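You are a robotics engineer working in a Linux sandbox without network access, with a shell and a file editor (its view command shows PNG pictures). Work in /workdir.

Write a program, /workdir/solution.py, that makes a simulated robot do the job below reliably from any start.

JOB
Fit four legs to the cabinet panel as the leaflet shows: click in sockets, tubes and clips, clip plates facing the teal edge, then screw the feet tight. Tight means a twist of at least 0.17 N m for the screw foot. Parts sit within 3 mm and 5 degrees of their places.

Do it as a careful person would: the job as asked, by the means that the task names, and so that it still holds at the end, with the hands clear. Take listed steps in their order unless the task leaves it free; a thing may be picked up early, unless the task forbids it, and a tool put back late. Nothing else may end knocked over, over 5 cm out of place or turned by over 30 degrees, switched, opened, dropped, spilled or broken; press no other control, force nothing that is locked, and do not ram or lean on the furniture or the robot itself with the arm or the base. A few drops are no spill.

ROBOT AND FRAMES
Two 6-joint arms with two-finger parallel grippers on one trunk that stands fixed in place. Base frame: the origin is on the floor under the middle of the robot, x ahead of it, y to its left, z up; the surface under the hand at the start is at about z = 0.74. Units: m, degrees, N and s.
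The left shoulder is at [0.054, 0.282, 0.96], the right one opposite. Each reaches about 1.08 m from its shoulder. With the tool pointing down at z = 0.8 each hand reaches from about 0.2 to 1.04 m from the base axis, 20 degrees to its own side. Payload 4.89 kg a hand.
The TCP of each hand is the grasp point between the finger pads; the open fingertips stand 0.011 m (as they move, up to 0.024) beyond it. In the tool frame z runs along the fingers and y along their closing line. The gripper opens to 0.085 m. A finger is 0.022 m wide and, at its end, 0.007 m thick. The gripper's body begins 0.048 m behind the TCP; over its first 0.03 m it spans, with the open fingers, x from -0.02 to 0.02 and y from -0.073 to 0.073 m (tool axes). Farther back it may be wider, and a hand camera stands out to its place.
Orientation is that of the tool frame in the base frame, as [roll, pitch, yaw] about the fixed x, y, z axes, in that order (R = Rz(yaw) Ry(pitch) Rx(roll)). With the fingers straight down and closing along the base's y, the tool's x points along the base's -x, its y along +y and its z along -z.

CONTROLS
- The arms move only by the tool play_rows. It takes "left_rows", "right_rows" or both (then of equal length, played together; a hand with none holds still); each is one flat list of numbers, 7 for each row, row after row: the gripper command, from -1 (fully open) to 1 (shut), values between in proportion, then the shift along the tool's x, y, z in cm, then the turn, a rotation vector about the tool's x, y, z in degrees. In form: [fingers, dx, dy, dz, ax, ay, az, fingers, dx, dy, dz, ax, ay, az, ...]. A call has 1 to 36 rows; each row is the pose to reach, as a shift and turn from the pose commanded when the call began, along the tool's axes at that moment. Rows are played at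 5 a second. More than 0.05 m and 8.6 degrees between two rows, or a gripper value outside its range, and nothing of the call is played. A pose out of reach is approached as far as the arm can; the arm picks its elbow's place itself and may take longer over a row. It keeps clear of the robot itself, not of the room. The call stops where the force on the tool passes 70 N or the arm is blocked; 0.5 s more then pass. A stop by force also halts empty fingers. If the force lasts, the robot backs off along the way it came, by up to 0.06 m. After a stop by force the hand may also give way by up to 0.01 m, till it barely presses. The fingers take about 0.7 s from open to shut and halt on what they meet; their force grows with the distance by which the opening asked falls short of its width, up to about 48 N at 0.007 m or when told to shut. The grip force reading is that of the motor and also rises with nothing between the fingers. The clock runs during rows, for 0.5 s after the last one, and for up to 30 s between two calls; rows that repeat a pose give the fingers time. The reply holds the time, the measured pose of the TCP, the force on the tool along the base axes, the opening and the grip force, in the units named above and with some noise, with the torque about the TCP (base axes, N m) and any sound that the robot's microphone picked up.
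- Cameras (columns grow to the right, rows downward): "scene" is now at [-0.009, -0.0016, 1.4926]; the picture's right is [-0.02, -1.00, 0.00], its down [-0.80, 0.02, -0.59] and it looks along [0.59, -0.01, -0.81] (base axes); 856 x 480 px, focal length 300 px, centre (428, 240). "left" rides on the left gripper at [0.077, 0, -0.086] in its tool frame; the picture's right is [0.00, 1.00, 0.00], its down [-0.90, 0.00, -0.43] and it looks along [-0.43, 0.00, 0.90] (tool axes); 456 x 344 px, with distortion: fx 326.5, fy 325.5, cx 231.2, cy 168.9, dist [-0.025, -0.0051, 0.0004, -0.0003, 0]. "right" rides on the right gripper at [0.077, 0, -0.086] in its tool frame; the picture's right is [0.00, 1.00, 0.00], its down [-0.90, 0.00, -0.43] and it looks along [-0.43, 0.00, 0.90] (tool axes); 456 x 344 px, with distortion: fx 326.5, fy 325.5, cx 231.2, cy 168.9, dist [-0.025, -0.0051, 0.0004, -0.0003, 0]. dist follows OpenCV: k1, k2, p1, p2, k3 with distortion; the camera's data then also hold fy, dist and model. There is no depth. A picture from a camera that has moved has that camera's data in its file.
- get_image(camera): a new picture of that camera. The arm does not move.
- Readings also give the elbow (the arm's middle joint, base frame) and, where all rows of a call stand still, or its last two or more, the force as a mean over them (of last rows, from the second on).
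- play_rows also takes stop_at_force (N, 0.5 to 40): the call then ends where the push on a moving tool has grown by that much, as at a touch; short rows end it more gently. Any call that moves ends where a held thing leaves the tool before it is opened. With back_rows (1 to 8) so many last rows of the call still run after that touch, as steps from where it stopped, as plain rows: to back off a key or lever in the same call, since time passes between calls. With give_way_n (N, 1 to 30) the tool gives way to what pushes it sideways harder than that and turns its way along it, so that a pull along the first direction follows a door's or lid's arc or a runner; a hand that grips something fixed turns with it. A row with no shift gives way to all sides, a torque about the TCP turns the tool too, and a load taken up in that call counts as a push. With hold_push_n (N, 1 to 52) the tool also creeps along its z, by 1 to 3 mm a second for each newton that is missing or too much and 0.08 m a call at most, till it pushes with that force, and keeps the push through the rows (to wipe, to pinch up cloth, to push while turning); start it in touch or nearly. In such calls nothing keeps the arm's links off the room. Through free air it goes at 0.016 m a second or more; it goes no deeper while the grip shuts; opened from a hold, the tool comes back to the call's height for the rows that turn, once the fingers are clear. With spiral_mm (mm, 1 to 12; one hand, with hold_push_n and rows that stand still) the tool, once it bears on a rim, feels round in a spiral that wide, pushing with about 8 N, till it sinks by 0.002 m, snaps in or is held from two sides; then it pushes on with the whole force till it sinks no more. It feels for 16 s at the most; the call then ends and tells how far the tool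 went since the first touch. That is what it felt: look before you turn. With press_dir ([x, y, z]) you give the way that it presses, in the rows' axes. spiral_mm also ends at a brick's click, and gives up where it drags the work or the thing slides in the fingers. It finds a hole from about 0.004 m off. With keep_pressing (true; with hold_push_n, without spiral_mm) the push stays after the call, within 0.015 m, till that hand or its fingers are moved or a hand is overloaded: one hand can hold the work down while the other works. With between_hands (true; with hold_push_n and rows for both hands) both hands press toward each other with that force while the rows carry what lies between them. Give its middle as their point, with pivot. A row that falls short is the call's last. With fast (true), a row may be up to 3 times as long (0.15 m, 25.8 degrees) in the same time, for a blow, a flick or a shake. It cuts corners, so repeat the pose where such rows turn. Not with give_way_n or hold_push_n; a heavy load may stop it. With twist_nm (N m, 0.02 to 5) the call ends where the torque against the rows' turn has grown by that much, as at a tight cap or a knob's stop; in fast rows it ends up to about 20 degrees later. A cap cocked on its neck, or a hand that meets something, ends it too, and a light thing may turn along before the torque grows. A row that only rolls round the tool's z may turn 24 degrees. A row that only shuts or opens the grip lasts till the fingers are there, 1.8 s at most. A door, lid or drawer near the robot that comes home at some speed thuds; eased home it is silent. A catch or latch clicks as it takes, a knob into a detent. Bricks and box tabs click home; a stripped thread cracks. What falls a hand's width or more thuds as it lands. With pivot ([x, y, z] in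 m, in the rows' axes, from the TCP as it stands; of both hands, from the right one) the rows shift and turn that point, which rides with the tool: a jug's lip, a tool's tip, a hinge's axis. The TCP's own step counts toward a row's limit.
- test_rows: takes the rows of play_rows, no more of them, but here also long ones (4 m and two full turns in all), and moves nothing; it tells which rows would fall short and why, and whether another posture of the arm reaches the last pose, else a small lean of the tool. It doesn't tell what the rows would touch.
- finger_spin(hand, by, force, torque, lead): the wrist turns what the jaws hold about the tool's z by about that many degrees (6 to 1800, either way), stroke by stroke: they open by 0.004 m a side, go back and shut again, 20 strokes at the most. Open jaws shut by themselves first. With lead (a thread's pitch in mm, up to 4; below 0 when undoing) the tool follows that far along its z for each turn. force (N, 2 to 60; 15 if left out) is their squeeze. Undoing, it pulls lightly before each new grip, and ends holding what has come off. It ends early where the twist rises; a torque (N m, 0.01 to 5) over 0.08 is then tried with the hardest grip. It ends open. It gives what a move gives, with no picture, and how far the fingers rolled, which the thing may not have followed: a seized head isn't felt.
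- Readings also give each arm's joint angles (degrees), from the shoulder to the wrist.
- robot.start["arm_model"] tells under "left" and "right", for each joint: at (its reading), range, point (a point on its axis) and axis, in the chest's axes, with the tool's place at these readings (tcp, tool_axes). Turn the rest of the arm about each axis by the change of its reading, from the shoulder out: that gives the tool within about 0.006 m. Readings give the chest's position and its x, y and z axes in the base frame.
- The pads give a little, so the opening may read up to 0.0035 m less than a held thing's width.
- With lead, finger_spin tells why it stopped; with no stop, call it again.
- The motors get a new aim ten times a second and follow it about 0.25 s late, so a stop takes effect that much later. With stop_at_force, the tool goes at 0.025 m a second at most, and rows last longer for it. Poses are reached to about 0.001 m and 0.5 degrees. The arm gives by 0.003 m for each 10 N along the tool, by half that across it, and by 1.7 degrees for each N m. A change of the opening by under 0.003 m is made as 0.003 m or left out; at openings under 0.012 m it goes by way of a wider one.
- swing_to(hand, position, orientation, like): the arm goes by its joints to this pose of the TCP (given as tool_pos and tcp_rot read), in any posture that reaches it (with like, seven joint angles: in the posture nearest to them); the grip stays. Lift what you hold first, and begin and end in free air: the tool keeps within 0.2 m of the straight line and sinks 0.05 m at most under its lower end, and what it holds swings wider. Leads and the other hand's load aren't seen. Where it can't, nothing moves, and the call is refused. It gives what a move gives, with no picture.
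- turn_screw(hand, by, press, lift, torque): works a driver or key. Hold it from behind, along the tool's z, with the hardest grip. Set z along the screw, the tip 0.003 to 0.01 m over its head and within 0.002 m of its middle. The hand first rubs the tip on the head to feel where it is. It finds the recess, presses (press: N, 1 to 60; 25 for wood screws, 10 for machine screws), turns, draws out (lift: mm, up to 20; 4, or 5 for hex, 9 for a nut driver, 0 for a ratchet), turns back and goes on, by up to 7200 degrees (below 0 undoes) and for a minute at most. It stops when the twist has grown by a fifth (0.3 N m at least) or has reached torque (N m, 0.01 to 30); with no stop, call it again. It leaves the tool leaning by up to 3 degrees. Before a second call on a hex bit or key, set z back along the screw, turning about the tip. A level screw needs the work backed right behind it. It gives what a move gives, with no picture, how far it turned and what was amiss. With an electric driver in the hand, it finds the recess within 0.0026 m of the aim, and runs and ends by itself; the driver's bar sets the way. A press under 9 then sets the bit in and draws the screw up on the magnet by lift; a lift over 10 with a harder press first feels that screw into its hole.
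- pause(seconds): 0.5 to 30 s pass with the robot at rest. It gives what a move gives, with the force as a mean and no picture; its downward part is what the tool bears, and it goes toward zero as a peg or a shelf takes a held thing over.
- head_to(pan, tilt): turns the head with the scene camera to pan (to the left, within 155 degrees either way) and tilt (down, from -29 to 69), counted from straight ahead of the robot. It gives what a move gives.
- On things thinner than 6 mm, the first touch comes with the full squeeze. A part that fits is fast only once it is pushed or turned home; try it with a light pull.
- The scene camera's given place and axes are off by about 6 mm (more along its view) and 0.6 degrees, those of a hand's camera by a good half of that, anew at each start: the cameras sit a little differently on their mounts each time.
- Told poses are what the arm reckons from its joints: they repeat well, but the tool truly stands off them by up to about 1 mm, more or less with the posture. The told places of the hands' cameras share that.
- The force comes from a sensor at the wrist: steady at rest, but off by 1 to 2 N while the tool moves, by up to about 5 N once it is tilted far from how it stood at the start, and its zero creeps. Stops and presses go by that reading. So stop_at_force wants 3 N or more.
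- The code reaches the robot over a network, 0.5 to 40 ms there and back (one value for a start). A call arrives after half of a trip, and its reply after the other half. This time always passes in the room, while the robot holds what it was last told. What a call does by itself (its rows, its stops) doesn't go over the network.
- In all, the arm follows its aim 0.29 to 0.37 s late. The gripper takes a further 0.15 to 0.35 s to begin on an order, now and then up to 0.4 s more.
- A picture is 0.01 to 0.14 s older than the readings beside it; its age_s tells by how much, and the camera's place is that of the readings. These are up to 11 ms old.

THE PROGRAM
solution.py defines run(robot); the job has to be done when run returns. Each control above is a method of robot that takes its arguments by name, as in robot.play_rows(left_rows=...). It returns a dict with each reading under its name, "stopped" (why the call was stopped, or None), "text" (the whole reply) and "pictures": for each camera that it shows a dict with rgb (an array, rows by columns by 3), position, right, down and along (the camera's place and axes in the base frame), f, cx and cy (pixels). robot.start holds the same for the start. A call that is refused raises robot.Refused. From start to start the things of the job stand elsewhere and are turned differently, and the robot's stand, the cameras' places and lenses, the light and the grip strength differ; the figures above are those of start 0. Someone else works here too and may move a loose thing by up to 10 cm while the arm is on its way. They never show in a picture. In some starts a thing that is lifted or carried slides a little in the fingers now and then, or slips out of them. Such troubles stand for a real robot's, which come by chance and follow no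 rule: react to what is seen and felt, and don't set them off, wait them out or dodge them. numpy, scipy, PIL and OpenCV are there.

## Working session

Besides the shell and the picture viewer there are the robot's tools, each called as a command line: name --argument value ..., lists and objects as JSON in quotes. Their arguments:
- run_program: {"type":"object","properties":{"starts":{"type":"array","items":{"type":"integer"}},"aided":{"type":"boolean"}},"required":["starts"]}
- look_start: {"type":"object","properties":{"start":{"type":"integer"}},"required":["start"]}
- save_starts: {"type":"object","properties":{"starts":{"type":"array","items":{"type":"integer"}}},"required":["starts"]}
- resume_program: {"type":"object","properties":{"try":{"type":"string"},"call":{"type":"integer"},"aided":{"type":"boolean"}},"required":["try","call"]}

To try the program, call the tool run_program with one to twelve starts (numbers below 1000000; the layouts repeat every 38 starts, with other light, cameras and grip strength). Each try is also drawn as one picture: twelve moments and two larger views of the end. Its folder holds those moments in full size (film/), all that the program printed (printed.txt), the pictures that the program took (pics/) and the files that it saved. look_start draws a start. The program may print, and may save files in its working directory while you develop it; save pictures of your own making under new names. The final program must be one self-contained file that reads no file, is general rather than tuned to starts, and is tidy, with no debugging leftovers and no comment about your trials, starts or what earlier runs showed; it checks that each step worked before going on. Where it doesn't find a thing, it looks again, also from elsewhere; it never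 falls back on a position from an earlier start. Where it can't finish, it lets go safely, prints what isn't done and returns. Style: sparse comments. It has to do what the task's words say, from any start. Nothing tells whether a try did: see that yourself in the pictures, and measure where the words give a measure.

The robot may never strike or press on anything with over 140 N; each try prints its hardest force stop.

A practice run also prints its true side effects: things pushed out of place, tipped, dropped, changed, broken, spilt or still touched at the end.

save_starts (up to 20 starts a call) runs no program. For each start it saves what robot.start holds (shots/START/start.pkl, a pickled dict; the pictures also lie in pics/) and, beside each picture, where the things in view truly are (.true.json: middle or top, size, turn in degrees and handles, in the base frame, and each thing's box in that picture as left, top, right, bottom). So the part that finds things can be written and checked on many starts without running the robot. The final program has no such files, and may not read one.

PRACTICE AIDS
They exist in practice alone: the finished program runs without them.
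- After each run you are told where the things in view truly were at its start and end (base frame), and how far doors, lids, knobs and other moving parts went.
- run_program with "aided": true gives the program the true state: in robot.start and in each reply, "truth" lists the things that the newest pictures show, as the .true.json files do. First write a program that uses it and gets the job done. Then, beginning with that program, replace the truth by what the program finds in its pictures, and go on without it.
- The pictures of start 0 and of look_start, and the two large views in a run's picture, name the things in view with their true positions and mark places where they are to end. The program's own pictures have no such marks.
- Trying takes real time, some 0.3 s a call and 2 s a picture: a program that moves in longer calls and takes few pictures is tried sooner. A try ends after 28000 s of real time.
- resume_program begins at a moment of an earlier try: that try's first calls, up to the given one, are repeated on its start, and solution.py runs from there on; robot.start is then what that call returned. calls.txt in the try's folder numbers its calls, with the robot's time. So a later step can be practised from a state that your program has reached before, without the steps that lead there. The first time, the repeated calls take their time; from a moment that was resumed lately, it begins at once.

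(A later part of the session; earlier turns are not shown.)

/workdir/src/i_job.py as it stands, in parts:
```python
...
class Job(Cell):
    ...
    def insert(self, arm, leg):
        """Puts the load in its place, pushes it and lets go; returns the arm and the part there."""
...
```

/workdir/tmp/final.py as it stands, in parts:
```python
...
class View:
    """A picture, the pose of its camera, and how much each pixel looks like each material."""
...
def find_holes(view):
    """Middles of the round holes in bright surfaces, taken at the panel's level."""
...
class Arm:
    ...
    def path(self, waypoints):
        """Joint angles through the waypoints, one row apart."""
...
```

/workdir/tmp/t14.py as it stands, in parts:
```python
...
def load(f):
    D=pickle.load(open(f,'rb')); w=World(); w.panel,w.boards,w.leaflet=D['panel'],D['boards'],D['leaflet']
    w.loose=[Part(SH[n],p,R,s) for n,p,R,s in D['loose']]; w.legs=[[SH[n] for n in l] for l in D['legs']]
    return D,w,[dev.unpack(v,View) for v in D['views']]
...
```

View /workdir/runs/043_start2006/film.png

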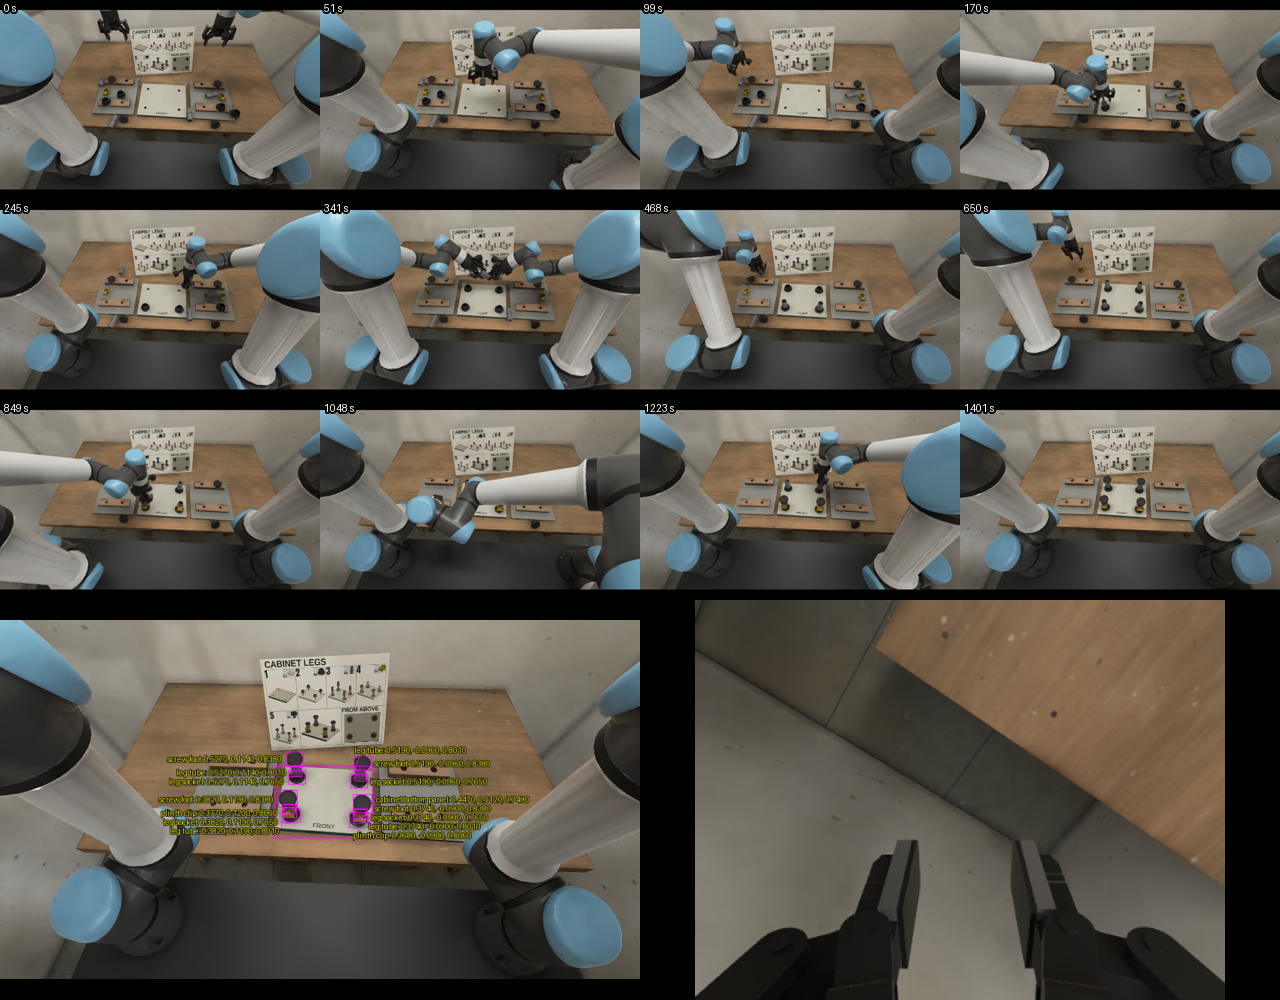

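```bash
cd /workdir; awk '$4!="test_rows" && $1>595 && $1<960' runs/043_start2006/calls.txt | awk '{printf "%s:%s:%s  ", $1,$2,substr($4,1,4)}'; echo; ls runs/043_start2006/pics | awk -F_ '$1>595 && $1<1060' | grep png | tr '\n' ' '
```

```text
596:1018.4:get_  598:1023.8:play  600:1027.7:play  601:1027.7:get_  603:1029.7:play  604:1029.7:get_  606:1038.5:play  656:1047.6:play  658:1051.4:play  659:1051.4:get_  661:1053.5:play  662:1053.5:get_  664:1063.7:play  748:1073.0:play  749:1073.0:get_  750:1074.3:play  751:1076.5:play  752:1077.4:play  753:1079.0:play  754:1080.3:play  755:1083.1:play  757:1086.8:play  759:1090.5:play  760:1090.5:get_  762:1092.5:play  763:1092.6:get_  765:1101.8:play  887:1112.9:play  888:1112.9:get_  889:1114.1:play  890:1116.8:play  891:1119.1:play  892:1120.5:play  893:1121.8:play  895:1124.5:play  896:1124.6:get_  898:1130.2:play  899:1130.2:get_  900:1130.2:get_  901:1132.7:play  902:1135.3:play  903:1137.5:play  904:1138.8:play  905:1140.2:play  907:1145.0:play  909:1148.1:play  910:1148.2:get_  911:1150.3:play  912:1151.6:play  913:1153.8:play  914:1156.9:play  915:1158.7:play  916:1160.0:play  917:1161.0:play  918:1163.9:play  919:1166.0:play  920:1176.5:play  921:1177.7:play  922:1181.8:play  923:1183.9:play  924:1193.5:play  925:1194.8:play  926:1198.8:play  927:1201.1:play  928:1208.8:play  929:1210.2:play  930:1214.1:play  931:1216.2:play  932:1218.5:play  933:1219.6:play  934:1220.7:play  935:1221.7:play  936:1222.8:play  937:1224.2:play  938:1225.7:play  939:1227.2:play  940:1229.5:play  941:1231.0:play  943:1234.2:play  944:1234.2:get_  946:1237.5:play  947:1237.5:get_  949:1241.1:play  950:1241.1:get_  952:1249.0:play  
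1000_right.png 1003_right.png 1006_right.png 597_right.png 600_right.png 603_right.png 611_right.png 648_right.png 653_left.png 656_left.png 712_right.png 715_right.png 802_right.png 813_left.png 816_left.png 942_left.png 950_left.png 953_left.png 954_right.png 964_right.png 
```

```bash
cd /workdir; cp solution.py tmp/final_043.py; cat > solution.py <<'E'
def run(robot):
    print(robot.start["stopped"])
    print(robot.start["text"])
E
```

```text
(no output)
```

resume_program --try "runs/043_start2006" --call 656

```text
start 2006: the program ran to its end; ended at 1048 s after 0 calls; force stops 0; side effects: none; picture: runs/044_start2006/film.png
truly, at the start (base frame, m): cabinet bottom panel middle [0.444, 0.013, 0.749], turned -92.0 degrees; leg socket middle [0.463, 0.288, 0.771], turned -163.0 degrees; leg tube middle [0.28, 0.3, 0.758], turned 75.0 degrees; screw foot middle [0.304, 0.24, 0.757], turned -18.0 degrees; plinth clip middle [0.489, 0.395, 0.761], turned -90.0 degrees; leg socket middle [0.353, -0.422, 0.771], turned -23.0 degrees; leg tube middle [0.34, -0.15, 0.764], turned 91.0 degrees; screw foot middle [0.292, -0.292, 0.757], turned 109.0 degrees; plinth clip middle [0.475, -0.371, 0.761], turned -92.0 degrees; leg socket middle [0.405, 0.37, 0.773], turned -90.0 degrees; leg tube middle [0.571, 0.441, 0.769], turned -101.0 degrees; screw foot middle [0.575, 0.37, 0.775], turned -90.0 degrees; leg socket middle [0.392, -0.344, 0.773], turned -92.0 degrees; leg tube middle [0.484, -0.302, 0.77], turned 18.0 degrees; screw foot middle [0.561, -0.349, 0.775], turned -92.0 degrees; parts board middle [0.463, -0.296, 0.758], turned -92.0 degrees
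truly, at the end (base frame, m): cabinet bottom panel middle [0.446, 0.013, 0.749], turned -92.0 degrees; leg socket middle [0.374, -0.09, 0.765], turned -168.0 degrees; leg tube middle [0.526, 0.116, 0.801], turned 98.0 degrees; screw foot middle [0.304, 0.24, 0.757], turned -18.0 degrees; plinth clip middle [0.375, 0.12, 0.806], turned -91.0 degrees; leg tube middle [0.374, -0.09, 0.801], turned 3.0 degrees; screw foot middle [0.292, -0.292, 0.757], turned 109.0 degrees; plinth clip middle [0.369, -0.09, 0.806], turned -91.0 degrees; leg socket middle [0.381, 0.12, 0.765], turned -91.0 degrees; leg tube middle [0.519, -0.094, 0.801], turned 122.0 degrees; screw foot middle [0.381, 0.12, 0.838], turned -82.0 degrees; leg socket middle [0.526, 0.116, 0.765], turned -97.0 degrees; leg tube middle [0.381, 0.12, 0.801], turned -120.0 degrees; screw foot middle [0.374, -0.09, 0.838], turned -12.0 degrees; parts board middle [0.475, 0.32, 0.758], turned -90.0 degrees
stopped in row 31 (left hand): the arm was blocked (arm near the other arm); the commanded pose is now the measured one
clock: 1047.6
left_tool_pos: [0.3606, 0.7404, 1.12]
left_tcp_rot: [179.9, 0.1, -36.8]
left_ft_force: [-0.2, -0.1, 0.1]
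left_wrist_torque: [0.05, -0.01, 0.03]
left_opening: 0.036
left_gripper_force: 0.1
left_joint angles: [-64.4, -9.8, 0.0, 102.2, 92.3, 90.1, 78.8]
left_elbow: [0.0352, 0.3521, 1.3789]
right_tool_pos: [0.2823, 0.2104, 0.9313]
right_tcp_rot: [168.9, 27.9, 171.4]
right_ft_force: [-3.6, 2.0, -1.2]
right_wrist_torque: [-0.22, -0.52, -0.21]
right_opening: 0.0657
right_gripper_force: 0.1
right_joint angles: [67.3, 25.9, 0.0, 100.7, 145.7, 113.5, 69.1]
right_elbow: [0.1251, -0.2461, 1.342]
right hand out of reach, approached as far as the arm can: row 30 (row 30: the arm would meet the other arm; short by 0.014 m and 1.0 degrees)
right joints allow a turn about the tool's z of: [30.0, -240.0]
chest position: [-0.0005, 0.0002, 0.96]
chest axes: [[1.0, 0.0001, 0.0004], [-0.0001, 1.0, -0.0002], [-0.0004, 0.0002, 1.0]]
head pan, tilt: [2.0, 58.8]
stops so far: 1
stopped in row 31 (left hand): the arm was blocked (arm near the other arm); the commanded pose is now the measured one
```

```bash
cd /workdir; cp tmp/final_043.py solution.py; cmp solution.py runs/043_start2006/solution.py && echo restored
```

```text
restored
```

```bash
cd /workdir; cmp solution.py runs/043_start2013/solution.py && echo "solution.py is the tried version"; cat > tmp/ends.py <<'E'
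import sys,glob,os,cv2,numpy as np
tiles=[]
for d in sys.argv[2:]:
    f=max((f for f in glob.glob(d+'/pics/*.png') if 'scene' not in f),key=lambda f:int(os.path.basename(f).split('_')[0]))
    im=cv2.resize(cv2.imread(f),(380,287)); cv2.putText(im,d[-4:],(4,18),0,0.6,(0,255,255),2); tiles.append(im)
while len(tiles)%4: tiles.append(0*tiles[0])
cv2.imwrite(sys.argv[1],np.vstack([np.hstack(tiles[i:i+4]) for i in range(0,len(tiles),4)]))
E
python tmp/ends.py tmp/ends_043.png runs/043_start20*
```

```text
solution.py is the tried version
```

View /workdir/tmp/ends_043.png

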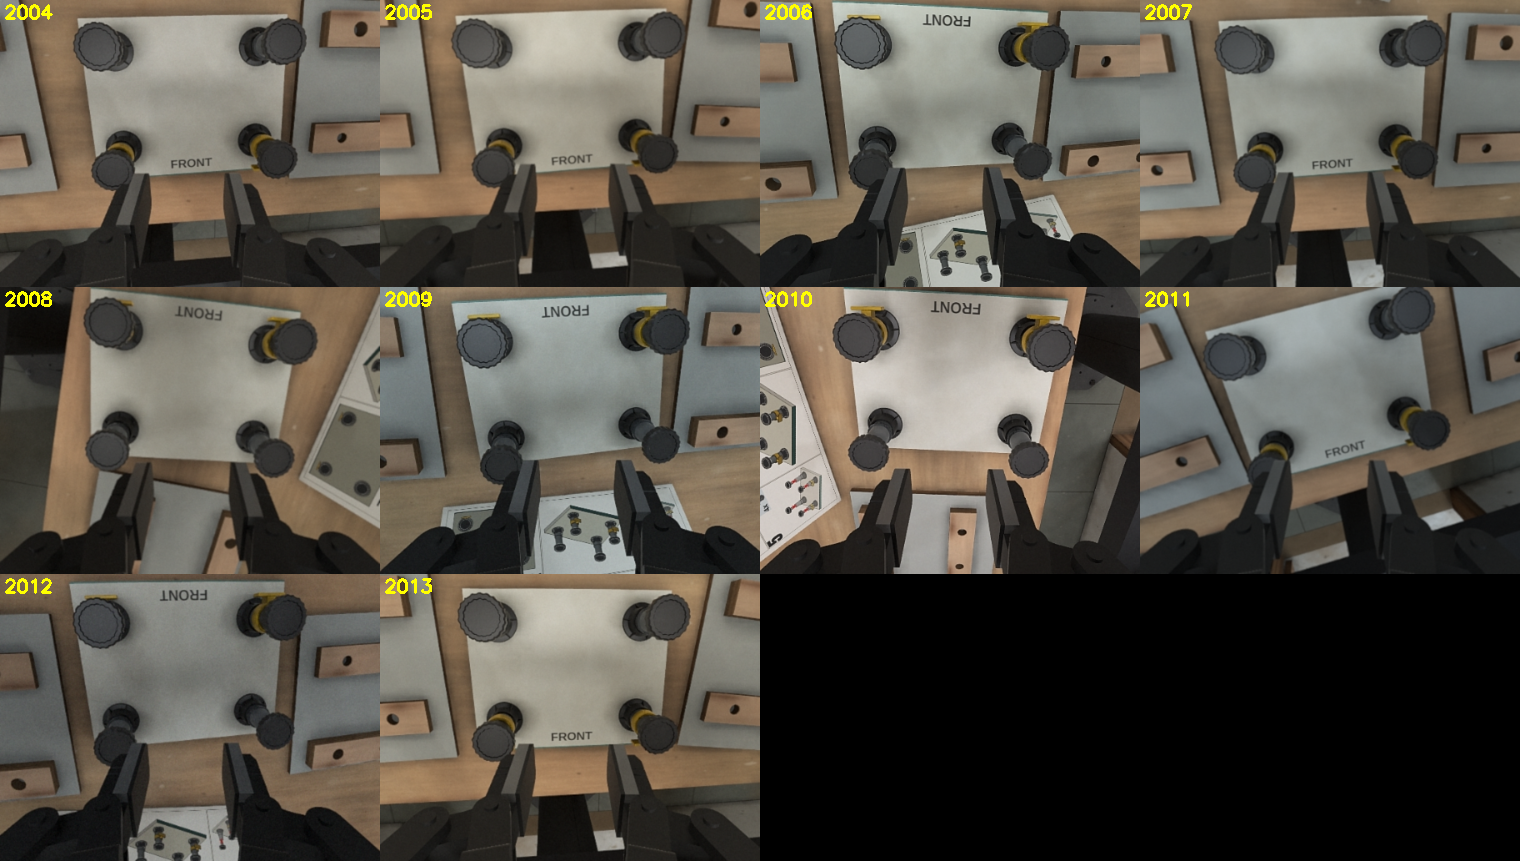

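run_program --starts '[2014,2015,2016,2017,2018,2019,2020,2021,2022,2023,2024,2025]' --aided false

```text
start 2014: the program ran to its end; ended at 1222 s after 662 calls; force stops 0; side effects: none; picture: runs/045_start2014/film.png
truly, at the start (base frame, m): cabinet bottom panel middle [0.549, -0.005, 0.749], turned -89.0 degrees; leg socket middle [0.391, 0.206, 0.771], turned -111.0 degrees; leg tube middle [0.58, 0.2, 0.77], turned 38.0 degrees; screw foot middle [0.625, 0.287, 0.775], turned -81.0 degrees; plinth clip middle [0.512, 0.399, 0.761], turned 99.0 degrees; leg socket middle [0.36, -0.361, 0.759], turned -160.0 degrees; leg tube middle [0.493, -0.235, 0.77], turned 38.0 degrees; screw foot middle [0.538, -0.46, 0.758], turned 93.0 degrees; plinth clip middle [0.53, -0.357, 0.761], turned 54.0 degrees; leg socket middle [0.441, 0.359, 0.773], turned -81.0 degrees; leg tube middle [0.513, 0.323, 0.77], turned 92.0 degrees; screw foot middle [0.609, 0.386, 0.775], turned -81.0 degrees; leg socket middle [0.446, -0.36, 0.773], turned -88.0 degrees; leg tube middle [0.528, -0.292, 0.79], turned -88.0 degrees; screw foot middle [0.739, -0.36, 0.761], turned 10.0 degrees; parts board middle [0.518, 0.321, 0.758], turned -81.0 degrees
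truly, at the end (base frame, m): cabinet bottom panel middle [0.551, -0.004, 0.749], turned -90.0 degrees; leg socket middle [0.483, -0.109, 0.765], turned -94.0 degrees; leg tube middle [0.483, -0.109, 0.801], turned 58.0 degrees; screw foot middle [0.482, 0.101, 0.838], turned -74.0 degrees; plinth clip middle [0.477, -0.109, 0.806], turned -90.0 degrees; leg socket middle [0.628, -0.108, 0.765], turned -171.0 degrees; leg tube middle [0.628, -0.108, 0.801], turned -135.0 degrees; screw foot middle [0.628, -0.108, 0.838], turned 132.0 degrees; plinth clip middle [0.476, 0.101, 0.806], turned -90.0 degrees; leg socket middle [0.482, 0.101, 0.765], turned -91.0 degrees; leg tube middle [0.627, 0.102, 0.801], turned 149.0 degrees; screw foot middle [0.483, -0.109, 0.838], turned -80.0 degrees; leg socket middle [0.627, 0.102, 0.765], turned 9.0 degrees; leg tube middle [0.482, 0.101, 0.801], turned -13.0 degrees; screw foot middle [0.627, 0.102, 0.838], turned 58.0 degrees
Trying again: the tube isn't where it lay.
Trying again: the tube isn't seen where it lay.
All four legs are fitted and their feet are tight.

start 2015: the program ran to its end; ended at 1268 s after 674 calls; force stops 0; side effects: none; picture: runs/045_start2015/film.png
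truly, at the start (base frame, m): cabinet bottom panel middle [0.475, -0.05, 0.749], turned -90.0 degrees; leg socket middle [0.331, 0.191, 0.771], turned -27.0 degrees; leg tube middle [0.562, 0.139, 0.77], turned 142.0 degrees; screw foot middle [0.692, 0.201, 0.761], turned 127.0 degrees; plinth clip middle [0.471, 0.324, 0.761], turned -68.0 degrees; leg socket middle [0.41, -0.507, 0.759], turned 124.0 degrees; leg tube middle [0.456, -0.577, 0.758], turned 48.0 degrees; screw foot middle [0.485, -0.25, 0.773], turned 162.0 degrees; plinth clip middle [0.489, -0.445, 0.761], turned -90.0 degrees; leg socket middle [0.38, 0.43, 0.766], turned -70.0 degrees; leg tube middle [0.49, 0.255, 0.79], turned -90.0 degrees; screw foot middle [0.575, 0.32, 0.775], turned -90.0 degrees; leg socket middle [0.405, -0.42, 0.773], turned -90.0 degrees; leg tube middle [0.461, -0.354, 0.77], turned -10.0 degrees; screw foot middle [0.606, -0.488, 0.773], turned -155.0 degrees; parts board middle [0.475, -0.37, 0.758], turned -90.0 degrees
truly, at the end (base frame, m): cabinet bottom panel middle [0.474, -0.05, 0.749], turned -90.0 degrees; leg socket middle [0.405, 0.055, 0.765], turned -27.0 degrees; leg tube middle [0.55, 0.055, 0.801], turned 174.0 degrees; screw foot middle [0.55, 0.055, 0.838], turned 141.0 degrees; plinth clip middle [0.399, 0.054, 0.806], turned -89.0 degrees; leg socket middle [0.406, -0.155, 0.765], turned 124.0 degrees; leg tube middle [0.551, -0.155, 0.801], turned 99.0 degrees; screw foot middle [0.405, 0.055, 0.838], turned -131.0 degrees; plinth clip middle [0.4, -0.155, 0.806], turned -91.0 degrees; leg socket middle [0.55, 0.055, 0.765], turned -106.0 degrees; leg tube middle [0.405, 0.055, 0.801], turned -90.0 degrees; screw foot middle [0.406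, -0.155, 0.838], turned -175.0 degrees; leg socket middle [0.551, -0.155, 0.765], turned -78.0 degrees; leg tube middle [0.406, -0.155, 0.801], turned -117.0 degrees; screw foot middle [0.551, -0.155, 0.838], turned -69.0 degrees
All four legs are fitted and their feet are tight.

start 2016: the program ran to its end; ended at 1232 s after 691 calls; force stops 0; side effects: none; picture: runs/045_start2016/film.png
truly, at the start (base frame, m): cabinet bottom panel middle [0.466, 0.028, 0.749], turned 7.0 degrees; leg socket middle [0.339, 0.243, 0.771], turned 25.0 degrees; leg tube middle [0.612, 0.448, 0.769], turned 18.0 degrees; screw foot middle [0.499, 0.251, 0.773], turned -122.0 degrees; plinth clip middle [0.493, 0.439, 0.761], turned 81.0 degrees; leg socket middle [0.403, -0.175, 0.766], turned -156.0 degrees; leg tube middle [0.294, -0.346, 0.758], turned -161.0 degrees; screw foot middle [0.61, -0.259, 0.773], turned 156.0 degrees; plinth clip middle [0.51, -0.434, 0.761], turned -178.0 degrees; leg socket middle [0.405, 0.37, 0.773], turned -90.0 degrees; leg tube middle [0.5, 0.362, 0.77], turned -107.0 degrees; screw foot middle [0.575, 0.37, 0.775], turned -90.0 degrees; leg socket middle [0.405, -0.382, 0.773], turned -87.0 degrees; leg tube middle [0.487, -0.313, 0.79], turned -87.0 degrees; screw foot middle [0.576, -0.528, 0.761], turned -83.0 degrees; parts board middle [0.472, -0.328, 0.758], turned -87.0 degrees
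truly, at the end (base frame, m): cabinet bottom panel middle [0.465, 0.032, 0.749], turned 7.0 degrees; leg socket middle [0.577, -0.025, 0.765], turned 44.0 degrees; leg tube middle [0.577, -0.025, 0.801], turned 170.0 degrees; screw foot middle [0.369, -0.049, 0.838], turned -138.0 degrees; plinth clip middle [0.578, -0.03, 0.806], turned 7.0 degrees; leg socket middle [0.352, 0.095, 0.765], turned 46.0 degrees; leg tube middle [0.352, 0.095, 0.801], turned 102.0 degrees; screw foot middle [0.577, -0.025, 0.838], turned 168.0 degrees; plinth clip middle [0.369, -0.055, 0.806], turned 7.0 degrees; leg socket middle [0.369, -0.049, 0.765], turned -97.0 degrees; leg tube middle [0.561, 0.119, 0.801], turned -73.0 degrees; screw foot middle [0.561, 0.119, 0.838], turned -111.0 degrees; leg socket middle [0.561, 0.119, 0.765], turned -88.0 degrees; leg tube middle [0.369, -0.049, 0.801], turned -28.0 degrees; screw foot middle [0.352, 0.095, 0.838], turned 89.0 degrees
All four legs are fitted and their feet are tight.

start 2017: the program ran to its end; ended at 1210 s after 701 calls; force stops 0; side effects: none; picture: runs/045_start2017/film.png
truly, at the start (base frame, m): cabinet bottom panel middle [0.499, 0.035, 0.749], turned -91.0 degrees; leg socket middle [0.317, 0.343, 0.759], turned -119.0 degrees; leg tube middle [0.626, 0.59, 0.758], turned 56.0 degrees; screw foot middle [0.382, 0.249, 0.773], turned 176.0 degrees; plinth clip middle [0.49, 0.441, 0.761], turned -92.0 degrees; leg socket middle [0.408, -0.233, 0.773], turned -88.0 degrees; leg tube middle [0.342, -0.288, 0.77], turned 133.0 degrees; screw foot middle [0.496, -0.171, 0.773], turned 5.0 degrees; plinth clip middle [0.519, -0.367, 0.761], turned 167.0 degrees; leg socket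 middle [0.405, 0.419, 0.773], turned -92.0 degrees; leg tube middle [0.462, 0.346, 0.77], turned 74.0 degrees; screw foot middle [0.575, 0.414, 0.775], turned -92.0 degrees; leg socket middle [0.411, -0.333, 0.773], turned -88.0 degrees; leg tube middle [0.519, -0.256, 0.77], turned -91.0 degrees; screw foot middle [0.581, -0.327, 0.775], turned -88.0 degrees; parts board middle [0.48, -0.28, 0.758], turned -88.0 degrees
truly, at the end (base frame, m): cabinet bottom panel middle [0.497, 0.035, 0.749], turned -91.0 degrees; leg socket middle [0.575, 0.139, 0.765], turned 164.0 degrees; leg tube middle [0.43, 0.142, 0.801], turned 131.0 degrees; screw foot middle [0.43, 0.142, 0.838], turned -178.0 degrees; plinth clip middle [0.424, 0.142, 0.806], turned -92.0 degrees; leg socket middle [0.571, -0.071, 0.765], turned -81.0 degrees; leg tube middle [0.571, -0.071, 0.801], turned -150.0 degrees; screw foot middle [0.575, 0.139, 0.838], turned 72.0 degrees; plinth clip middle [0.42, -0.068, 0.806], turned -90.0 degrees; leg socket middle [0.43, 0.142, 0.765], turned -106.0 degrees; leg tube middle [0.575, 0.139, 0.801], turned 135.0 degrees; screw foot middle [0.426, -0.068, 0.838], turned -84.0 degrees; leg socket middle [0.426, -0.068, 0.765], turned -75.0 degrees; leg tube middle [0.426, -0.068, 0.801], turned -151.0 degrees; screw foot middle [0.571, -0.071, 0.838], turned -47.0 degrees
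All four legs are fitted and their feet are tight.

start 2018: the program ran to its end; ended at 1385 s after 764 calls; force stops 0; side effects: none; picture: runs/045_start2018/film.png
truly, at the start (base frame, m): cabinet bottom panel middle [0.497, 0.031, 0.749], turned 168.0 degrees; leg socket middle [0.475, 0.217, 0.765], turned -2.0 degrees; leg tube middle [0.547, 0.249, 0.77], turned -120.0 degrees; screw foot middle [0.37, 0.333, 0.761], turned -33.0 degrees; plinth clip middle [0.539, 0.445, 0.761], turned -90.0 degrees; leg socket middle [0.391, -0.2, 0.771], turned -30.0 degrees; leg tube middle [0.504, -0.199, 0.77], turned 69.0 degrees; screw foot middle [0.626, -0.219, 0.775], turned -90.0 degrees; plinth clip middle [0.542, -0.345, 0.761], turned -90.0 degrees; leg socket middle [0.455, 0.42, 0.773], turned -90.0 degrees; leg tube middle [0.549, 0.378, 0.77], turned -140.0 degrees; screw foot middle [0.612, 0.488, 0.773], turned 119.0 degrees; leg socket middle [0.457, -0.32, 0.773], turned -90.0 degrees; leg tube middle [0.542, -0.255, 0.79], turned -90.0 degrees; screw foot middle [0.634, -0.464, 0.761], turned -8.0 degrees; parts board middle [0.525, 0.37, 0.758], turned -90.0 degrees
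truly, at the end (base frame, m): cabinet bottom panel middle [0.499, 0.03, 0.749], turned 168.0 degrees; leg socket middle [0.587, -0.065, 0.765], turned 30.0 degrees; leg tube middle [0.411, 0.119, 0.801], turned 78.0 degrees; screw foot middle [0.616, 0.077, 0.838], turned -1.0 degrees; plinth clip middle [0.617, 0.082, 0.806], turned 169.0 degrees; leg socket middle [0.381, -0.022, 0.765], turned -2.0 degrees; leg tube middle [0.381, -0.022, 0.801], turned 154.0 degrees; screw foot middle [0.381, -0.022, 0.838], turned -72.0 degrees; plinth clip middle [0.412, 0.125, 0.806], turned 168.0 degrees; leg socket middle [0.616, 0.077, 0.765], turned -115.0 degrees; leg tube middle [0.587, -0.065, 0.801], turned -179.0 degrees; screw foot middle [0.411, 0.119, 0.838], turned 94.0 degrees; leg socket middle [0.411, 0.119, 0.765], turned -11.0 degrees; leg tube middle [0.616, 0.077, 0.801], turned -59.0 degrees; screw foot middle [0.587, -0.065, 0.838], turned 60.0 degrees
Trying again: the socket slipped out of the right hand.
Trying again: the fingers don't get hold of the clip.
All four legs are fitted and their feet are tight.

start 2019: the program ran to its end; ended at 1330 s after 723 calls; force stops 0; side effects: none; picture: runs/045_start2019/film.png
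truly, at the start (base frame, m): cabinet bottom panel middle [0.496, 0.094, 0.749], turned 14.0 degrees; leg socket middle [0.357, 0.507, 0.759], turned -3.0 degrees; leg tube middle [0.624, 0.537, 0.77], turned -171.0 degrees; screw foot middle [0.665, 0.363, 0.773], turned 54.0 degrees; plinth clip middle [0.544, 0.514, 0.761], turned 44.0 degrees; leg socket middle [0.396, -0.174, 0.771], turned 92.0 degrees; leg tube middle [0.634, -0.421, 0.759], turned 71.0 degrees; screw foot middle [0.579, -0.368, 0.757], turned 84.0 degrees; plinth clip middle [0.541, -0.291, 0.761], turned -87.0 degrees; leg socket middle [0.459, 0.476, 0.773], turned -93.0 degrees; leg tube middle [0.544, 0.422, 0.77], turned 104.0 degrees; screw foot middle [0.628, 0.466, 0.775], turned -93.0 degrees; leg socket middle [0.429, -0.39, 0.766], turned 90.0 degrees; leg tube middle [0.514, -0.188, 0.77], turned 67.0 degrees; screw foot middle [0.742, -0.24, 0.761], turned -143.0 degrees; parts board middle [0.526, 0.422, 0.758], turned -93.0 degrees
truly, at the end (base frame, m): cabinet bottom panel middle [0.496, 0.092, 0.749], turned 14.0 degrees; leg socket middle [0.58, 0.191, 0.765], turned -86.0 degrees; leg tube middle [0.58, 0.191, 0.801], turned -158.0 degrees; screw foot middle [0.411, 0.0, 0.838], turned 58.0 degrees; plinth clip middle [0.412, -0.005, 0.806], turned 13.0 degrees; leg socket middle [0.615, 0.05, 0.765], turned 39.0 degrees; leg tube middle [0.615, 0.05, 0.801], turned 139.0 degrees; screw foot middle [0.376, 0.141, 0.838], turned -131.0 degrees; plinth clip middle [0.616, 0.045, 0.806], turned 14.0 degrees; leg socket middle [0.411, 0.0, 0.765], turned -103.0 degrees; leg tube middle [0.411, 0.0, 0.801], turned 167.0 degrees; screw foot middle [0.615, 0.05, 0.838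], turned -140.0 degrees; leg socket middle [0.376, 0.141, 0.765], turned 46.0 degrees; leg tube middle [0.376, 0.141, 0.801], turned -37.0 degrees; screw foot middle [0.58, 0.191, 0.838], turned 170.0 degrees
Trying again: the tube slipped out of the right hand.
All four legs are fitted and their feet are tight.

start 2020: the program ran to its end; ended at 1176 s after 649 calls; force stops 0; side effects: none; picture: runs/045_start2020/film.png
truly, at the start (base frame, m): cabinet bottom panel middle [0.475, 0.05, 0.749], turned -90.0 degrees; leg socket middle [0.608, 0.512, 0.759], turned -117.0 degrees; leg tube middle [0.47, 0.286, 0.77], turned 170.0 degrees; screw foot middle [0.605, 0.255, 0.773], turned -87.0 degrees; plinth clip middle [0.489, 0.445, 0.761], turned -90.0 degrees; leg socket middle [0.345, -0.146, 0.771], turned 174.0 degrees; leg tube middle [0.672, -0.318, 0.758], turned -3.0 degrees; screw foot middle [0.601, -0.151, 0.773], turned -19.0 degrees; plinth clip middle [0.489, -0.345, 0.761], turned -90.0 degrees; leg socket middle [0.384, 0.523, 0.766], turned -117.0 degrees; leg tube middle [0.478, 0.376, 0.77], turned 41.0 degrees; screw foot middle [0.575, 0.42, 0.775], turned -90.0 degrees; leg socket middle [0.405, -0.32, 0.773], turned -90.0 degrees; leg tube middle [0.49, -0.255, 0.79], turned -90.0 degrees; screw foot middle [0.588, -0.389, 0.773], turned 37.0 degrees; parts board middle [0.475, 0.37, 0.758], turned -90.0 degrees
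truly, at the end (base frame, m): cabinet bottom panel middle [0.477, 0.051, 0.749], turned -90.0 degrees; leg socket middle [0.408, 0.156, 0.765], turned -128.0 degrees; leg tube middle [0.408, -0.054, 0.801], turned 107.0 degrees; screw foot middle [0.408, 0.156, 0.838], turned -106.0 degrees; plinth clip middle [0.402, -0.054, 0.806], turned -89.0 degrees; leg socket middle [0.553, -0.053, 0.765], turned -176.0 degrees; leg tube middle [0.553, -0.053, 0.801], turned 62.0 degrees; screw foot middle [0.408, -0.054, 0.838], turned 18.0 degrees; plinth clip middle [0.402, 0.156, 0.806], turned -89.0 degrees; leg socket middle [0.553, 0.157, 0.765], turned -18.0 degrees; leg tube middle [0.553, 0.157, 0.801], turned 150.0 degrees; screw foot middle [0.553, 0.157, 0.838], turned -102.0 degrees; leg socket middle [0.408, -0.054, 0.765], turned -79.0 degrees; leg tube middle [0.408, 0.156, 0.801], turned -86.0 degrees; screw foot middle [0.553, -0.053, 0.838], turned 117.0 degrees
All four legs are fitted and their feet are tight.

start 2021: the program ran to its end; ended at 1307 s after 714 calls; force stops 0; side effects: none; picture: runs/045_start2021/film.png
truly, at the start (base frame, m): cabinet bottom panel middle [0.423, -0.049, 0.749], turned 1.0 degrees; leg socket middle [0.358, 0.273, 0.771], turned 20.0 degrees; leg tube middle [0.399, 0.095, 0.757], turned -103.0 degrees; screw foot middle [0.584, 0.42, 0.757], turned -150.0 degrees; plinth clip middle [0.504, 0.357, 0.761], turned 2.0 degrees; leg socket middle [0.318, -0.369, 0.759], turned -7.0 degrees; leg tube middle [0.339, -0.275, 0.77], turned -174.0 degrees; screw foot middle [0.565, -0.227, 0.761], turned 67.0 degrees; plinth clip middle [0.516, -0.453, 0.761], turned 0.0 degrees; leg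 socket middle [0.388, 0.434, 0.766], turned -160.0 degrees; leg tube middle [0.487, 0.256, 0.79], turned -93.0 degrees; screw foot middle [0.576, 0.316, 0.775], turned -93.0 degrees; leg socket middle [0.421, -0.529, 0.766], turned -26.0 degrees; leg tube middle [0.501, -0.349, 0.77], turned 31.0 degrees; screw foot middle [0.575, -0.42, 0.775], turned -90.0 degrees; parts board middle [0.473, 0.271, 0.758], turned -93.0 degrees
truly, at the end (base frame, m): cabinet bottom panel middle [0.387, -0.06, 0.749], turned 3.0 degrees; leg socket middle [0.286, -0.134, 0.765], turned 33.0 degrees; leg tube middle [0.286, -0.134, 0.801], turned -27.0 degrees; screw foot middle [0.279, 0.011, 0.838], turned 81.0 degrees; plinth clip middle [0.286, -0.14, 0.806], turned 3.0 degrees; leg socket middle [0.279, 0.011, 0.765], turned 1.0 degrees; leg tube middle [0.279, 0.011, 0.801], turned -106.0 degrees; screw foot middle [0.286, -0.134, 0.838], turned 79.0 degrees; plinth clip middle [0.496, -0.129, 0.806], turned 3.0 degrees; leg socket middle [0.496, -0.123, 0.765], turned -71.0 degrees; leg tube middle [0.496, -0.123, 0.801], turned -169.0 degrees; screw foot middle [0.488, 0.022, 0.838], turned -103.0 degrees; leg socket middle [0.488, 0.022, 0.765], turned -22.0 degrees; leg tube middle [0.488, 0.022, 0.801], turned -158.0 degrees; screw foot middle [0.496, -0.123, 0.838], turned -21.0 degrees
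Trying again: the socket can't be brought to its place.
All four legs are fitted and their feet are tight.

start 2022: the program ran to its end; ended at 1155 s after 634 calls; force stops 0; side effects: none; picture: runs/045_start2022/film.png
truly, at the start (base frame, m): cabinet bottom panel middle [0.525, -0.05, 0.749], turned -90.0 degrees; leg socket middle [0.378, 0.149, 0.759], turned -84.0 degrees; leg tube middle [0.389, 0.235, 0.77], turned 0.0 degrees; screw foot middle [0.533, 0.161, 0.773], turned 177.0 degrees; plinth clip middle [0.537, 0.356, 0.761], turned -88.0 degrees; leg socket middle [0.378, -0.345, 0.771], turned 157.0 degrees; leg tube middle [0.441, -0.247, 0.77], turned -14.0 degrees; screw foot middle [0.526, -0.284, 0.773], turned -128.0 degrees; plinth clip middle [0.566, -0.482, 0.761], turned 100.0 degrees; leg socket middle [0.492, 0.443, 0.766], turned -117.0 degrees; leg tube middle [0.541, 0.266, 0.79], turned -88.0 degrees; screw foot middle [0.624, 0.334, 0.775], turned -88.0 degrees; leg socket middle [0.456, -0.423, 0.773], turned -86.0 degrees; leg tube middle [0.536, -0.352, 0.79], turned -86.0 degrees; screw foot middle [0.625, -0.411, 0.775], turned -86.0 degrees; parts board middle [0.526, 0.28, 0.758], turned -88.0 degrees
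truly, at the end (base frame, m): cabinet bottom panel middle [0.524, -0.05, 0.749], turned -90.0 degrees; leg socket middle [0.455, 0.055, 0.765], turned -83.0 degrees; leg tube middle [0.6, 0.055, 0.801], turned 131.0 degrees; screw foot middle [0.455, 0.055, 0.838], turned -174.0 degrees; plinth clip middle [0.45, -0.155, 0.806], turned -89.0 degrees; leg socket middle [0.455, -0.155, 0.765], turned 166.0 degrees; leg tube middle [0.6, -0.155, 0.801], turned -124.0 degrees; screw foot middle [0.455, -0.155, 0.838], turned -98.0 degrees; plinth clip middle [0.45, 0.055, 0.806], turned -89.0 degrees; leg socket middle [0.6, 0.055, 0.765], turned 64.0 degrees; leg tube middle [0.455, 0.055, 0.801], turned -103.0 degrees; screw foot middle [0.6, 0.055, 0.838], turned -107.0 degrees; leg socket middle [0.6, -0.155, 0.765], turned -48.0 degrees; leg tube middle [0.455, -0.155, 0.801], turned -43.0 degrees; screw foot middle [0.6, -0.155, 0.838], turned -36.0 degrees
All four legs are fitted and their feet are tight.

start 2023: the program ran to its end; ended at 1383 s after 744 calls; force stops 0; side effects: none; picture: runs/045_start2023/film.png
truly, at the start (base frame, m): cabinet bottom panel middle [0.525, 0.05, 0.749], turned -90.0 degrees; leg socket middle [0.405, 0.508, 0.759], turned 173.0 degrees; leg tube middle [0.521, 0.25, 0.77], turned -142.0 degrees; screw foot middle [0.372, 0.296, 0.761], turned -60.0 degrees; plinth clip middle [0.528, 0.494, 0.761], turned -9.0 degrees; leg socket middle [0.472, -0.119, 0.765], turned -122.0 degrees; leg tube middle [0.599, -0.144, 0.77], turned -146.0 degrees; screw foot middle [0.769, -0.24, 0.761], turned -145.0 degrees; plinth clip middle [0.539, -0.345, 0.761], turned -90.0 degrees; leg socket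 middle [0.452, 0.423, 0.773], turned -88.0 degrees; leg tube middle [0.503, 0.359, 0.77], turned 75.0 degrees; screw foot middle [0.569, 0.416, 0.773], turned 8.0 degrees; leg socket middle [0.455, -0.32, 0.773], turned -90.0 degrees; leg tube middle [0.554, -0.273, 0.77], turned 65.0 degrees; screw foot middle [0.625, -0.32, 0.775], turned -90.0 degrees; parts board middle [0.524, 0.375, 0.758], turned -88.0 degrees
truly, at the end (base frame, m): cabinet bottom panel middle [0.527, 0.05, 0.749], turned -90.0 degrees; leg socket middle [0.604, 0.154, 0.765], turned 164.0 degrees; leg tube middle [0.602, -0.056, 0.801], turned 107.0 degrees; screw foot middle [0.604, 0.154, 0.838], turned -94.0 degrees; plinth clip middle [0.453, 0.155, 0.806], turned -91.0 degrees; leg socket middle [0.459, 0.155, 0.765], turned 102.0 degrees; leg tube middle [0.604, 0.154, 0.801], turned -133.0 degrees; screw foot middle [0.602, -0.056, 0.838], turned -146.0 degrees; plinth clip middle [0.452, -0.055, 0.806], turned -91.0 degrees; leg socket middle [0.457, -0.055, 0.765], turned -77.0 degrees; leg tube middle [0.459, 0.155, 0.801], turned 77.0 degrees; screw foot middle [0.457, -0.055, 0.838], turned 13.0 degrees; leg socket middle [0.602, -0.056, 0.765], turned -88.0 degrees; leg tube middle [0.457, -0.055, 0.801], turned 27.0 degrees; screw foot middle [0.459, 0.155, 0.838], turned -75.0 degrees
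Trying again: the tube can't be handed over.
All four legs are fitted and their feet are tight.

start 2024: the program ran to its end; ended at 1240 s after 700 calls; force stops 0; side effects: none; picture: runs/045_start2024/film.png
truly, at the start (base frame, m): cabinet bottom panel middle [0.431, 0.113, 0.749], turned -93.0 degrees; leg socket middle [0.504, 0.332, 0.771], turned 121.0 degrees; leg tube middle [0.407, 0.548, 0.77], turned 170.0 degrees; screw foot middle [0.582, 0.573, 0.757], turned 2.0 degrees; plinth clip middle [0.489, 0.495, 0.761], turned -90.0 degrees; leg socket middle [0.401, -0.17, 0.773], turned -87.0 degrees; leg tube middle [0.346, -0.098, 0.77], turned -163.0 degrees; screw foot middle [0.583, -0.095, 0.773], turned 168.0 degrees; plinth clip middle [0.492, -0.29, 0.761], turned -87.0 degrees; leg socket middle [0.405, 0.47, 0.773], turned -90.0 degrees; leg tube middle [0.509, 0.429, 0.77], turned 33.0 degrees; screw foot middle [0.575, 0.47, 0.775], turned -90.0 degrees; leg socket middle [0.41, -0.374, 0.766], turned 50.0 degrees; leg tube middle [0.488, -0.201, 0.79], turned -87.0 degrees; screw foot middle [0.612, -0.414, 0.761], turned 38.0 degrees; parts board middle [0.475, 0.42, 0.758], turned -90.0 degrees
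truly, at the end (base frame, m): cabinet bottom panel middle [0.432, 0.113, 0.749], turned -93.0 degrees; leg socket middle [0.369, 0.221, 0.765], turned 118.0 degrees; leg tube middle [0.359, 0.011, 0.801], turned -170.0 degrees; screw foot middle [0.503, 0.004, 0.838], turned -99.0 degrees; plinth clip middle [0.353, 0.011, 0.806], turned -93.0 degrees; leg socket middle [0.503, 0.004, 0.765], turned -100.0 degrees; leg tube middle [0.503, 0.004, 0.801], turned -121.0 degrees; screw foot middle [0.369, 0.221, 0.838], turned -133.0 degrees; plinth clip middle [0.363, 0.221, 0.806], turned -93.0 degrees; leg socket middle [0.359, 0.011, 0.765], turned -101.0 degrees; leg tube middle [0.513, 0.214, 0.801], turned 88.0 degrees; screw foot middle [0.359, 0.011, 0.838], turned -82.0 degrees; leg socket middle [0.513, 0.214, 0.765], turned 91.0 degrees; leg tube middle [0.369, 0.221, 0.801], turned -69.0 degrees; screw foot middle [0.513, 0.214, 0.838], turned 164.0 degrees
All four legs are fitted and their feet are tight.

start 2025: the program ran to its end; ended at 1375 s after 824 calls; force stops 0; side effects: none; picture: runs/045_start2025/film.png
truly, at the start (base frame, m): cabinet bottom panel middle [0.516, 0.095, 0.749], turned -93.0 degrees; leg socket middle [0.451, 0.269, 0.766], turned -170.0 degrees; leg tube middle [0.692, 0.62, 0.759], turned -121.0 degrees; screw foot middle [0.362, 0.451, 0.757], turned -68.0 degrees; plinth clip middle [0.539, 0.495, 0.761], turned -90.0 degrees; leg socket middle [0.383, -0.132, 0.771], turned 175.0 degrees; leg tube middle [0.583, -0.477, 0.758], turned -110.0 degrees; screw foot middle [0.61, -0.094, 0.767], turned 1.0 degrees; plinth clip middle [0.559, -0.323, 0.761], turned 83.0 degrees; leg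 socket middle [0.455, 0.47, 0.773], turned -90.0 degrees; leg tube middle [0.549, 0.419, 0.77], turned -159.0 degrees; screw foot middle [0.625, 0.47, 0.775], turned -90.0 degrees; leg socket middle [0.455, -0.27, 0.773], turned -90.0 degrees; leg tube middle [0.527, -0.203, 0.77], turned -34.0 degrees; screw foot middle [0.625, -0.27, 0.775], turned -90.0 degrees; parts board middle [0.525, 0.42, 0.758], turned -90.0 degrees
truly, at the end (base frame, m): cabinet bottom panel middle [0.518, 0.095, 0.749], turned -92.0 degrees; leg socket middle [0.598, 0.197, 0.765], turned 164.0 degrees; leg tube middle [0.454, 0.203, 0.801], turned -109.0 degrees; screw foot middle [0.598, 0.197, 0.838], turned -36.0 degrees; plinth clip middle [0.439, -0.007, 0.806], turned -92.0 degrees; leg socket middle [0.445, -0.007, 0.765], turned -160.0 degrees; leg tube middle [0.445, -0.007, 0.801], turned -170.0 degrees; screw foot middle [0.59, -0.013, 0.838], turned -36.0 degrees; plinth clip middle [0.448, 0.203, 0.806], turned -92.0 degrees; leg socket middle [0.59, -0.013, 0.765], turned -104.0 degrees; leg tube middle [0.598, 0.197, 0.801], turned -46.0 degrees; screw foot middle [0.445, -0.007, 0.838], turned -88.0 degrees; leg socket middle [0.454, 0.203, 0.765], turned -90.0 degrees; leg tube middle [0.59, -0.013, 0.801], turned 168.0 degrees; screw foot middle [0.454, 0.203, 0.838], turned -52.0 degrees
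Trying again: the socket isn't seen where it lay.
All four legs are fitted and their feet are tight.
```

```bash
cd /workdir; cat > tmp/when.py <<'E'
import sys,glob,os,json,cv2,numpy as np
sys.path.insert(0,'/workdir')
import solution as S
d=sys.argv[1]
for f in sorted(glob.glob(d+'/pics/*.png'),key=lambda f:int(os.path.basename(f).split('_')[0]))[:int(sys.argv[2])]:
    j=json.load(open(f[:-4]+'.json')); j['rgb']=cv2.imread(f)[...,::-1]
    v=S.View(j); h=S.find_holes(v); h=[x for x in h if abs(x[1]+0.05)<0.15]
    print(os.path.basename(f),np.round(v.position,2),[tuple(np.round(x[:2],3).tolist()) for x in h])
E
python tmp/when.py runs/045_start2021 50; ls runs/045_start2021/film | tr '\n' ' '
```

```text
000_scene.png [-0.01 -0.01  1.49] [(1.21, 0.011), (1.182, -0.004), (1.101, -0.097), (0.984, 0.094), (0.953, 0.042), (0.651, 0.011), (0.526, -0.118), (0.525, 0.026), (0.318, -0.12), (0.317, 0.024)]
000_left.png [0.5  0.18 1.1 ] [(0.526, 0.031)]
000_right.png [ 0.54 -0.23  1.12] []
006_left.png [ 0.32 -0.05  1.04] [(0.423, -0.149), (0.527, 0.03), (0.527, -0.115)]
009_left.png [0.4  0.05 1.04] [(0.53, 0.029), (0.32, -0.117), (0.53, -0.116), (0.425, -0.15)]
013_left.png [ 0.4  -0.14  1.04] [(0.525, -0.118), (0.314, 0.026), (0.524, 0.027)]
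016_left.png [ 0.5  -0.05  1.09] [(0.317, 0.029), (0.317, -0.116), (0.422, -0.149), (0.527, -0.115), (0.527, 0.03)]
020_left.png [0.52 0.11 1.14] [(0.525, 0.03)]
023_left.png [0.66 0.27 1.14] [(0.525, 0.031)]
026_left.png [0.52 0.44 1.14] [(0.525, 0.032)]
030_left.png [0.34 0.25 1.14] []
037_right.png [ 0.33 -0.05  1.04] [(0.529, -0.115), (0.528, 0.029)]
040_right.png [ 0.4  -0.14  1.04] [(0.317, -0.116), (0.525, -0.114), (0.316, 0.028), (0.524, 0.029)]
044_right.png [0.4  0.05 1.04] [(0.32, 0.022), (0.528, 0.024), (0.321, -0.121), (0.53, -0.12), (0.426, -0.154)]
047_right.png [ 0.5  -0.05  1.09] [(0.322, -0.116), (0.321, 0.027), (0.425, -0.148), (0.529, -0.115), (0.528, 0.028)]
051_right.png [ 0.52 -0.21  1.14] [(0.531, -0.118)]
054_right.png [ 0.66 -0.37  1.14] [(0.532, -0.118)]
057_right.png [ 0.52 -0.54  1.14] []
061_right.png [ 0.34 -0.35  1.14] []
068_left.png [0.36 0.28 1.01] []
071_left.png [0.29 0.18 0.97] []
075_left.png [0.28 0.27 0.96] []
085_left.png [ 0.36 -0.11  0.95] [(0.317, -0.117)]
097_left.png [ 0.42 -0.08  1.12] [(0.525, -0.118), (0.315, 0.026), (0.525, 0.027)]
100_left.png [0.46 0.37 0.98] []
103_left.png [0.45 0.54 0.97] []
107_left.png [0.36 0.37 0.94] []
117_left.png [0.49 0.12 0.88] [(0.53, -0.114)]
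120_left.png [0.49 0.12 0.88] [(0.53, -0.114)]
121_right.png [ 0.53 -0.16  1.  ] [(0.528, 0.032)]
133_right.png [ 0.49 -0.12  0.92] [(0.53, -0.116)]
144_right.png [ 0.42 -0.08  1.12] [(0.315, 0.028), (0.523, 0.03)]
148_right.png [ 0.42 -0.52  1.  ] []
151_right.png [ 0.39 -0.65  0.97] []
154_right.png [ 0.4  -0.61  0.93] []
163_right.png [ 0.49 -0.02  1.  ] [(0.32, 0.026)]
167_right.png [ 0.49 -0.02  1.  ] [(0.321, 0.026)]
168_left.png [0.4  0.15 0.99] [(0.53, 0.026), (0.426, -0.155)]
179_left.png [0.56 0.03 0.92] [(0.528, 0.026)]
191_left.png [0.57 0.03 0.92] []
194_left.png [0.48 0.02 1.11] [(0.494, 0.018), (0.285, 0.011)]
197_left.png [ 0.25 -0.04  1.1 ] [(0.496, 0.017), (0.285, 0.01)]
200_left.png [0.49 0.05 0.93] []
204_left.png [0.34 0.01 1.11] [(0.495, 0.017), (0.285, 0.01)]
207_left.png [0.49 0.05 0.93] []
210_left.png [0.34 0.01 1.11] [(0.495, 0.017), (0.285, 0.01)]
220_left.png [0.65 0.36 0.99] []
223_left.png [0.8  0.37 0.97] []
226_left.png [0.69 0.43 0.94] []
235_left.png [0.53 0.03 0.92] [(0.493, 0.015)]
00_0s.png 01_52s.png 02_108s.png 03_154s.png 04_220s.png 05_332s.png 06_418s.png 07_580s.png 08_796s.png 09_993s.png 10_1168s.png 11_1307s.png 
```

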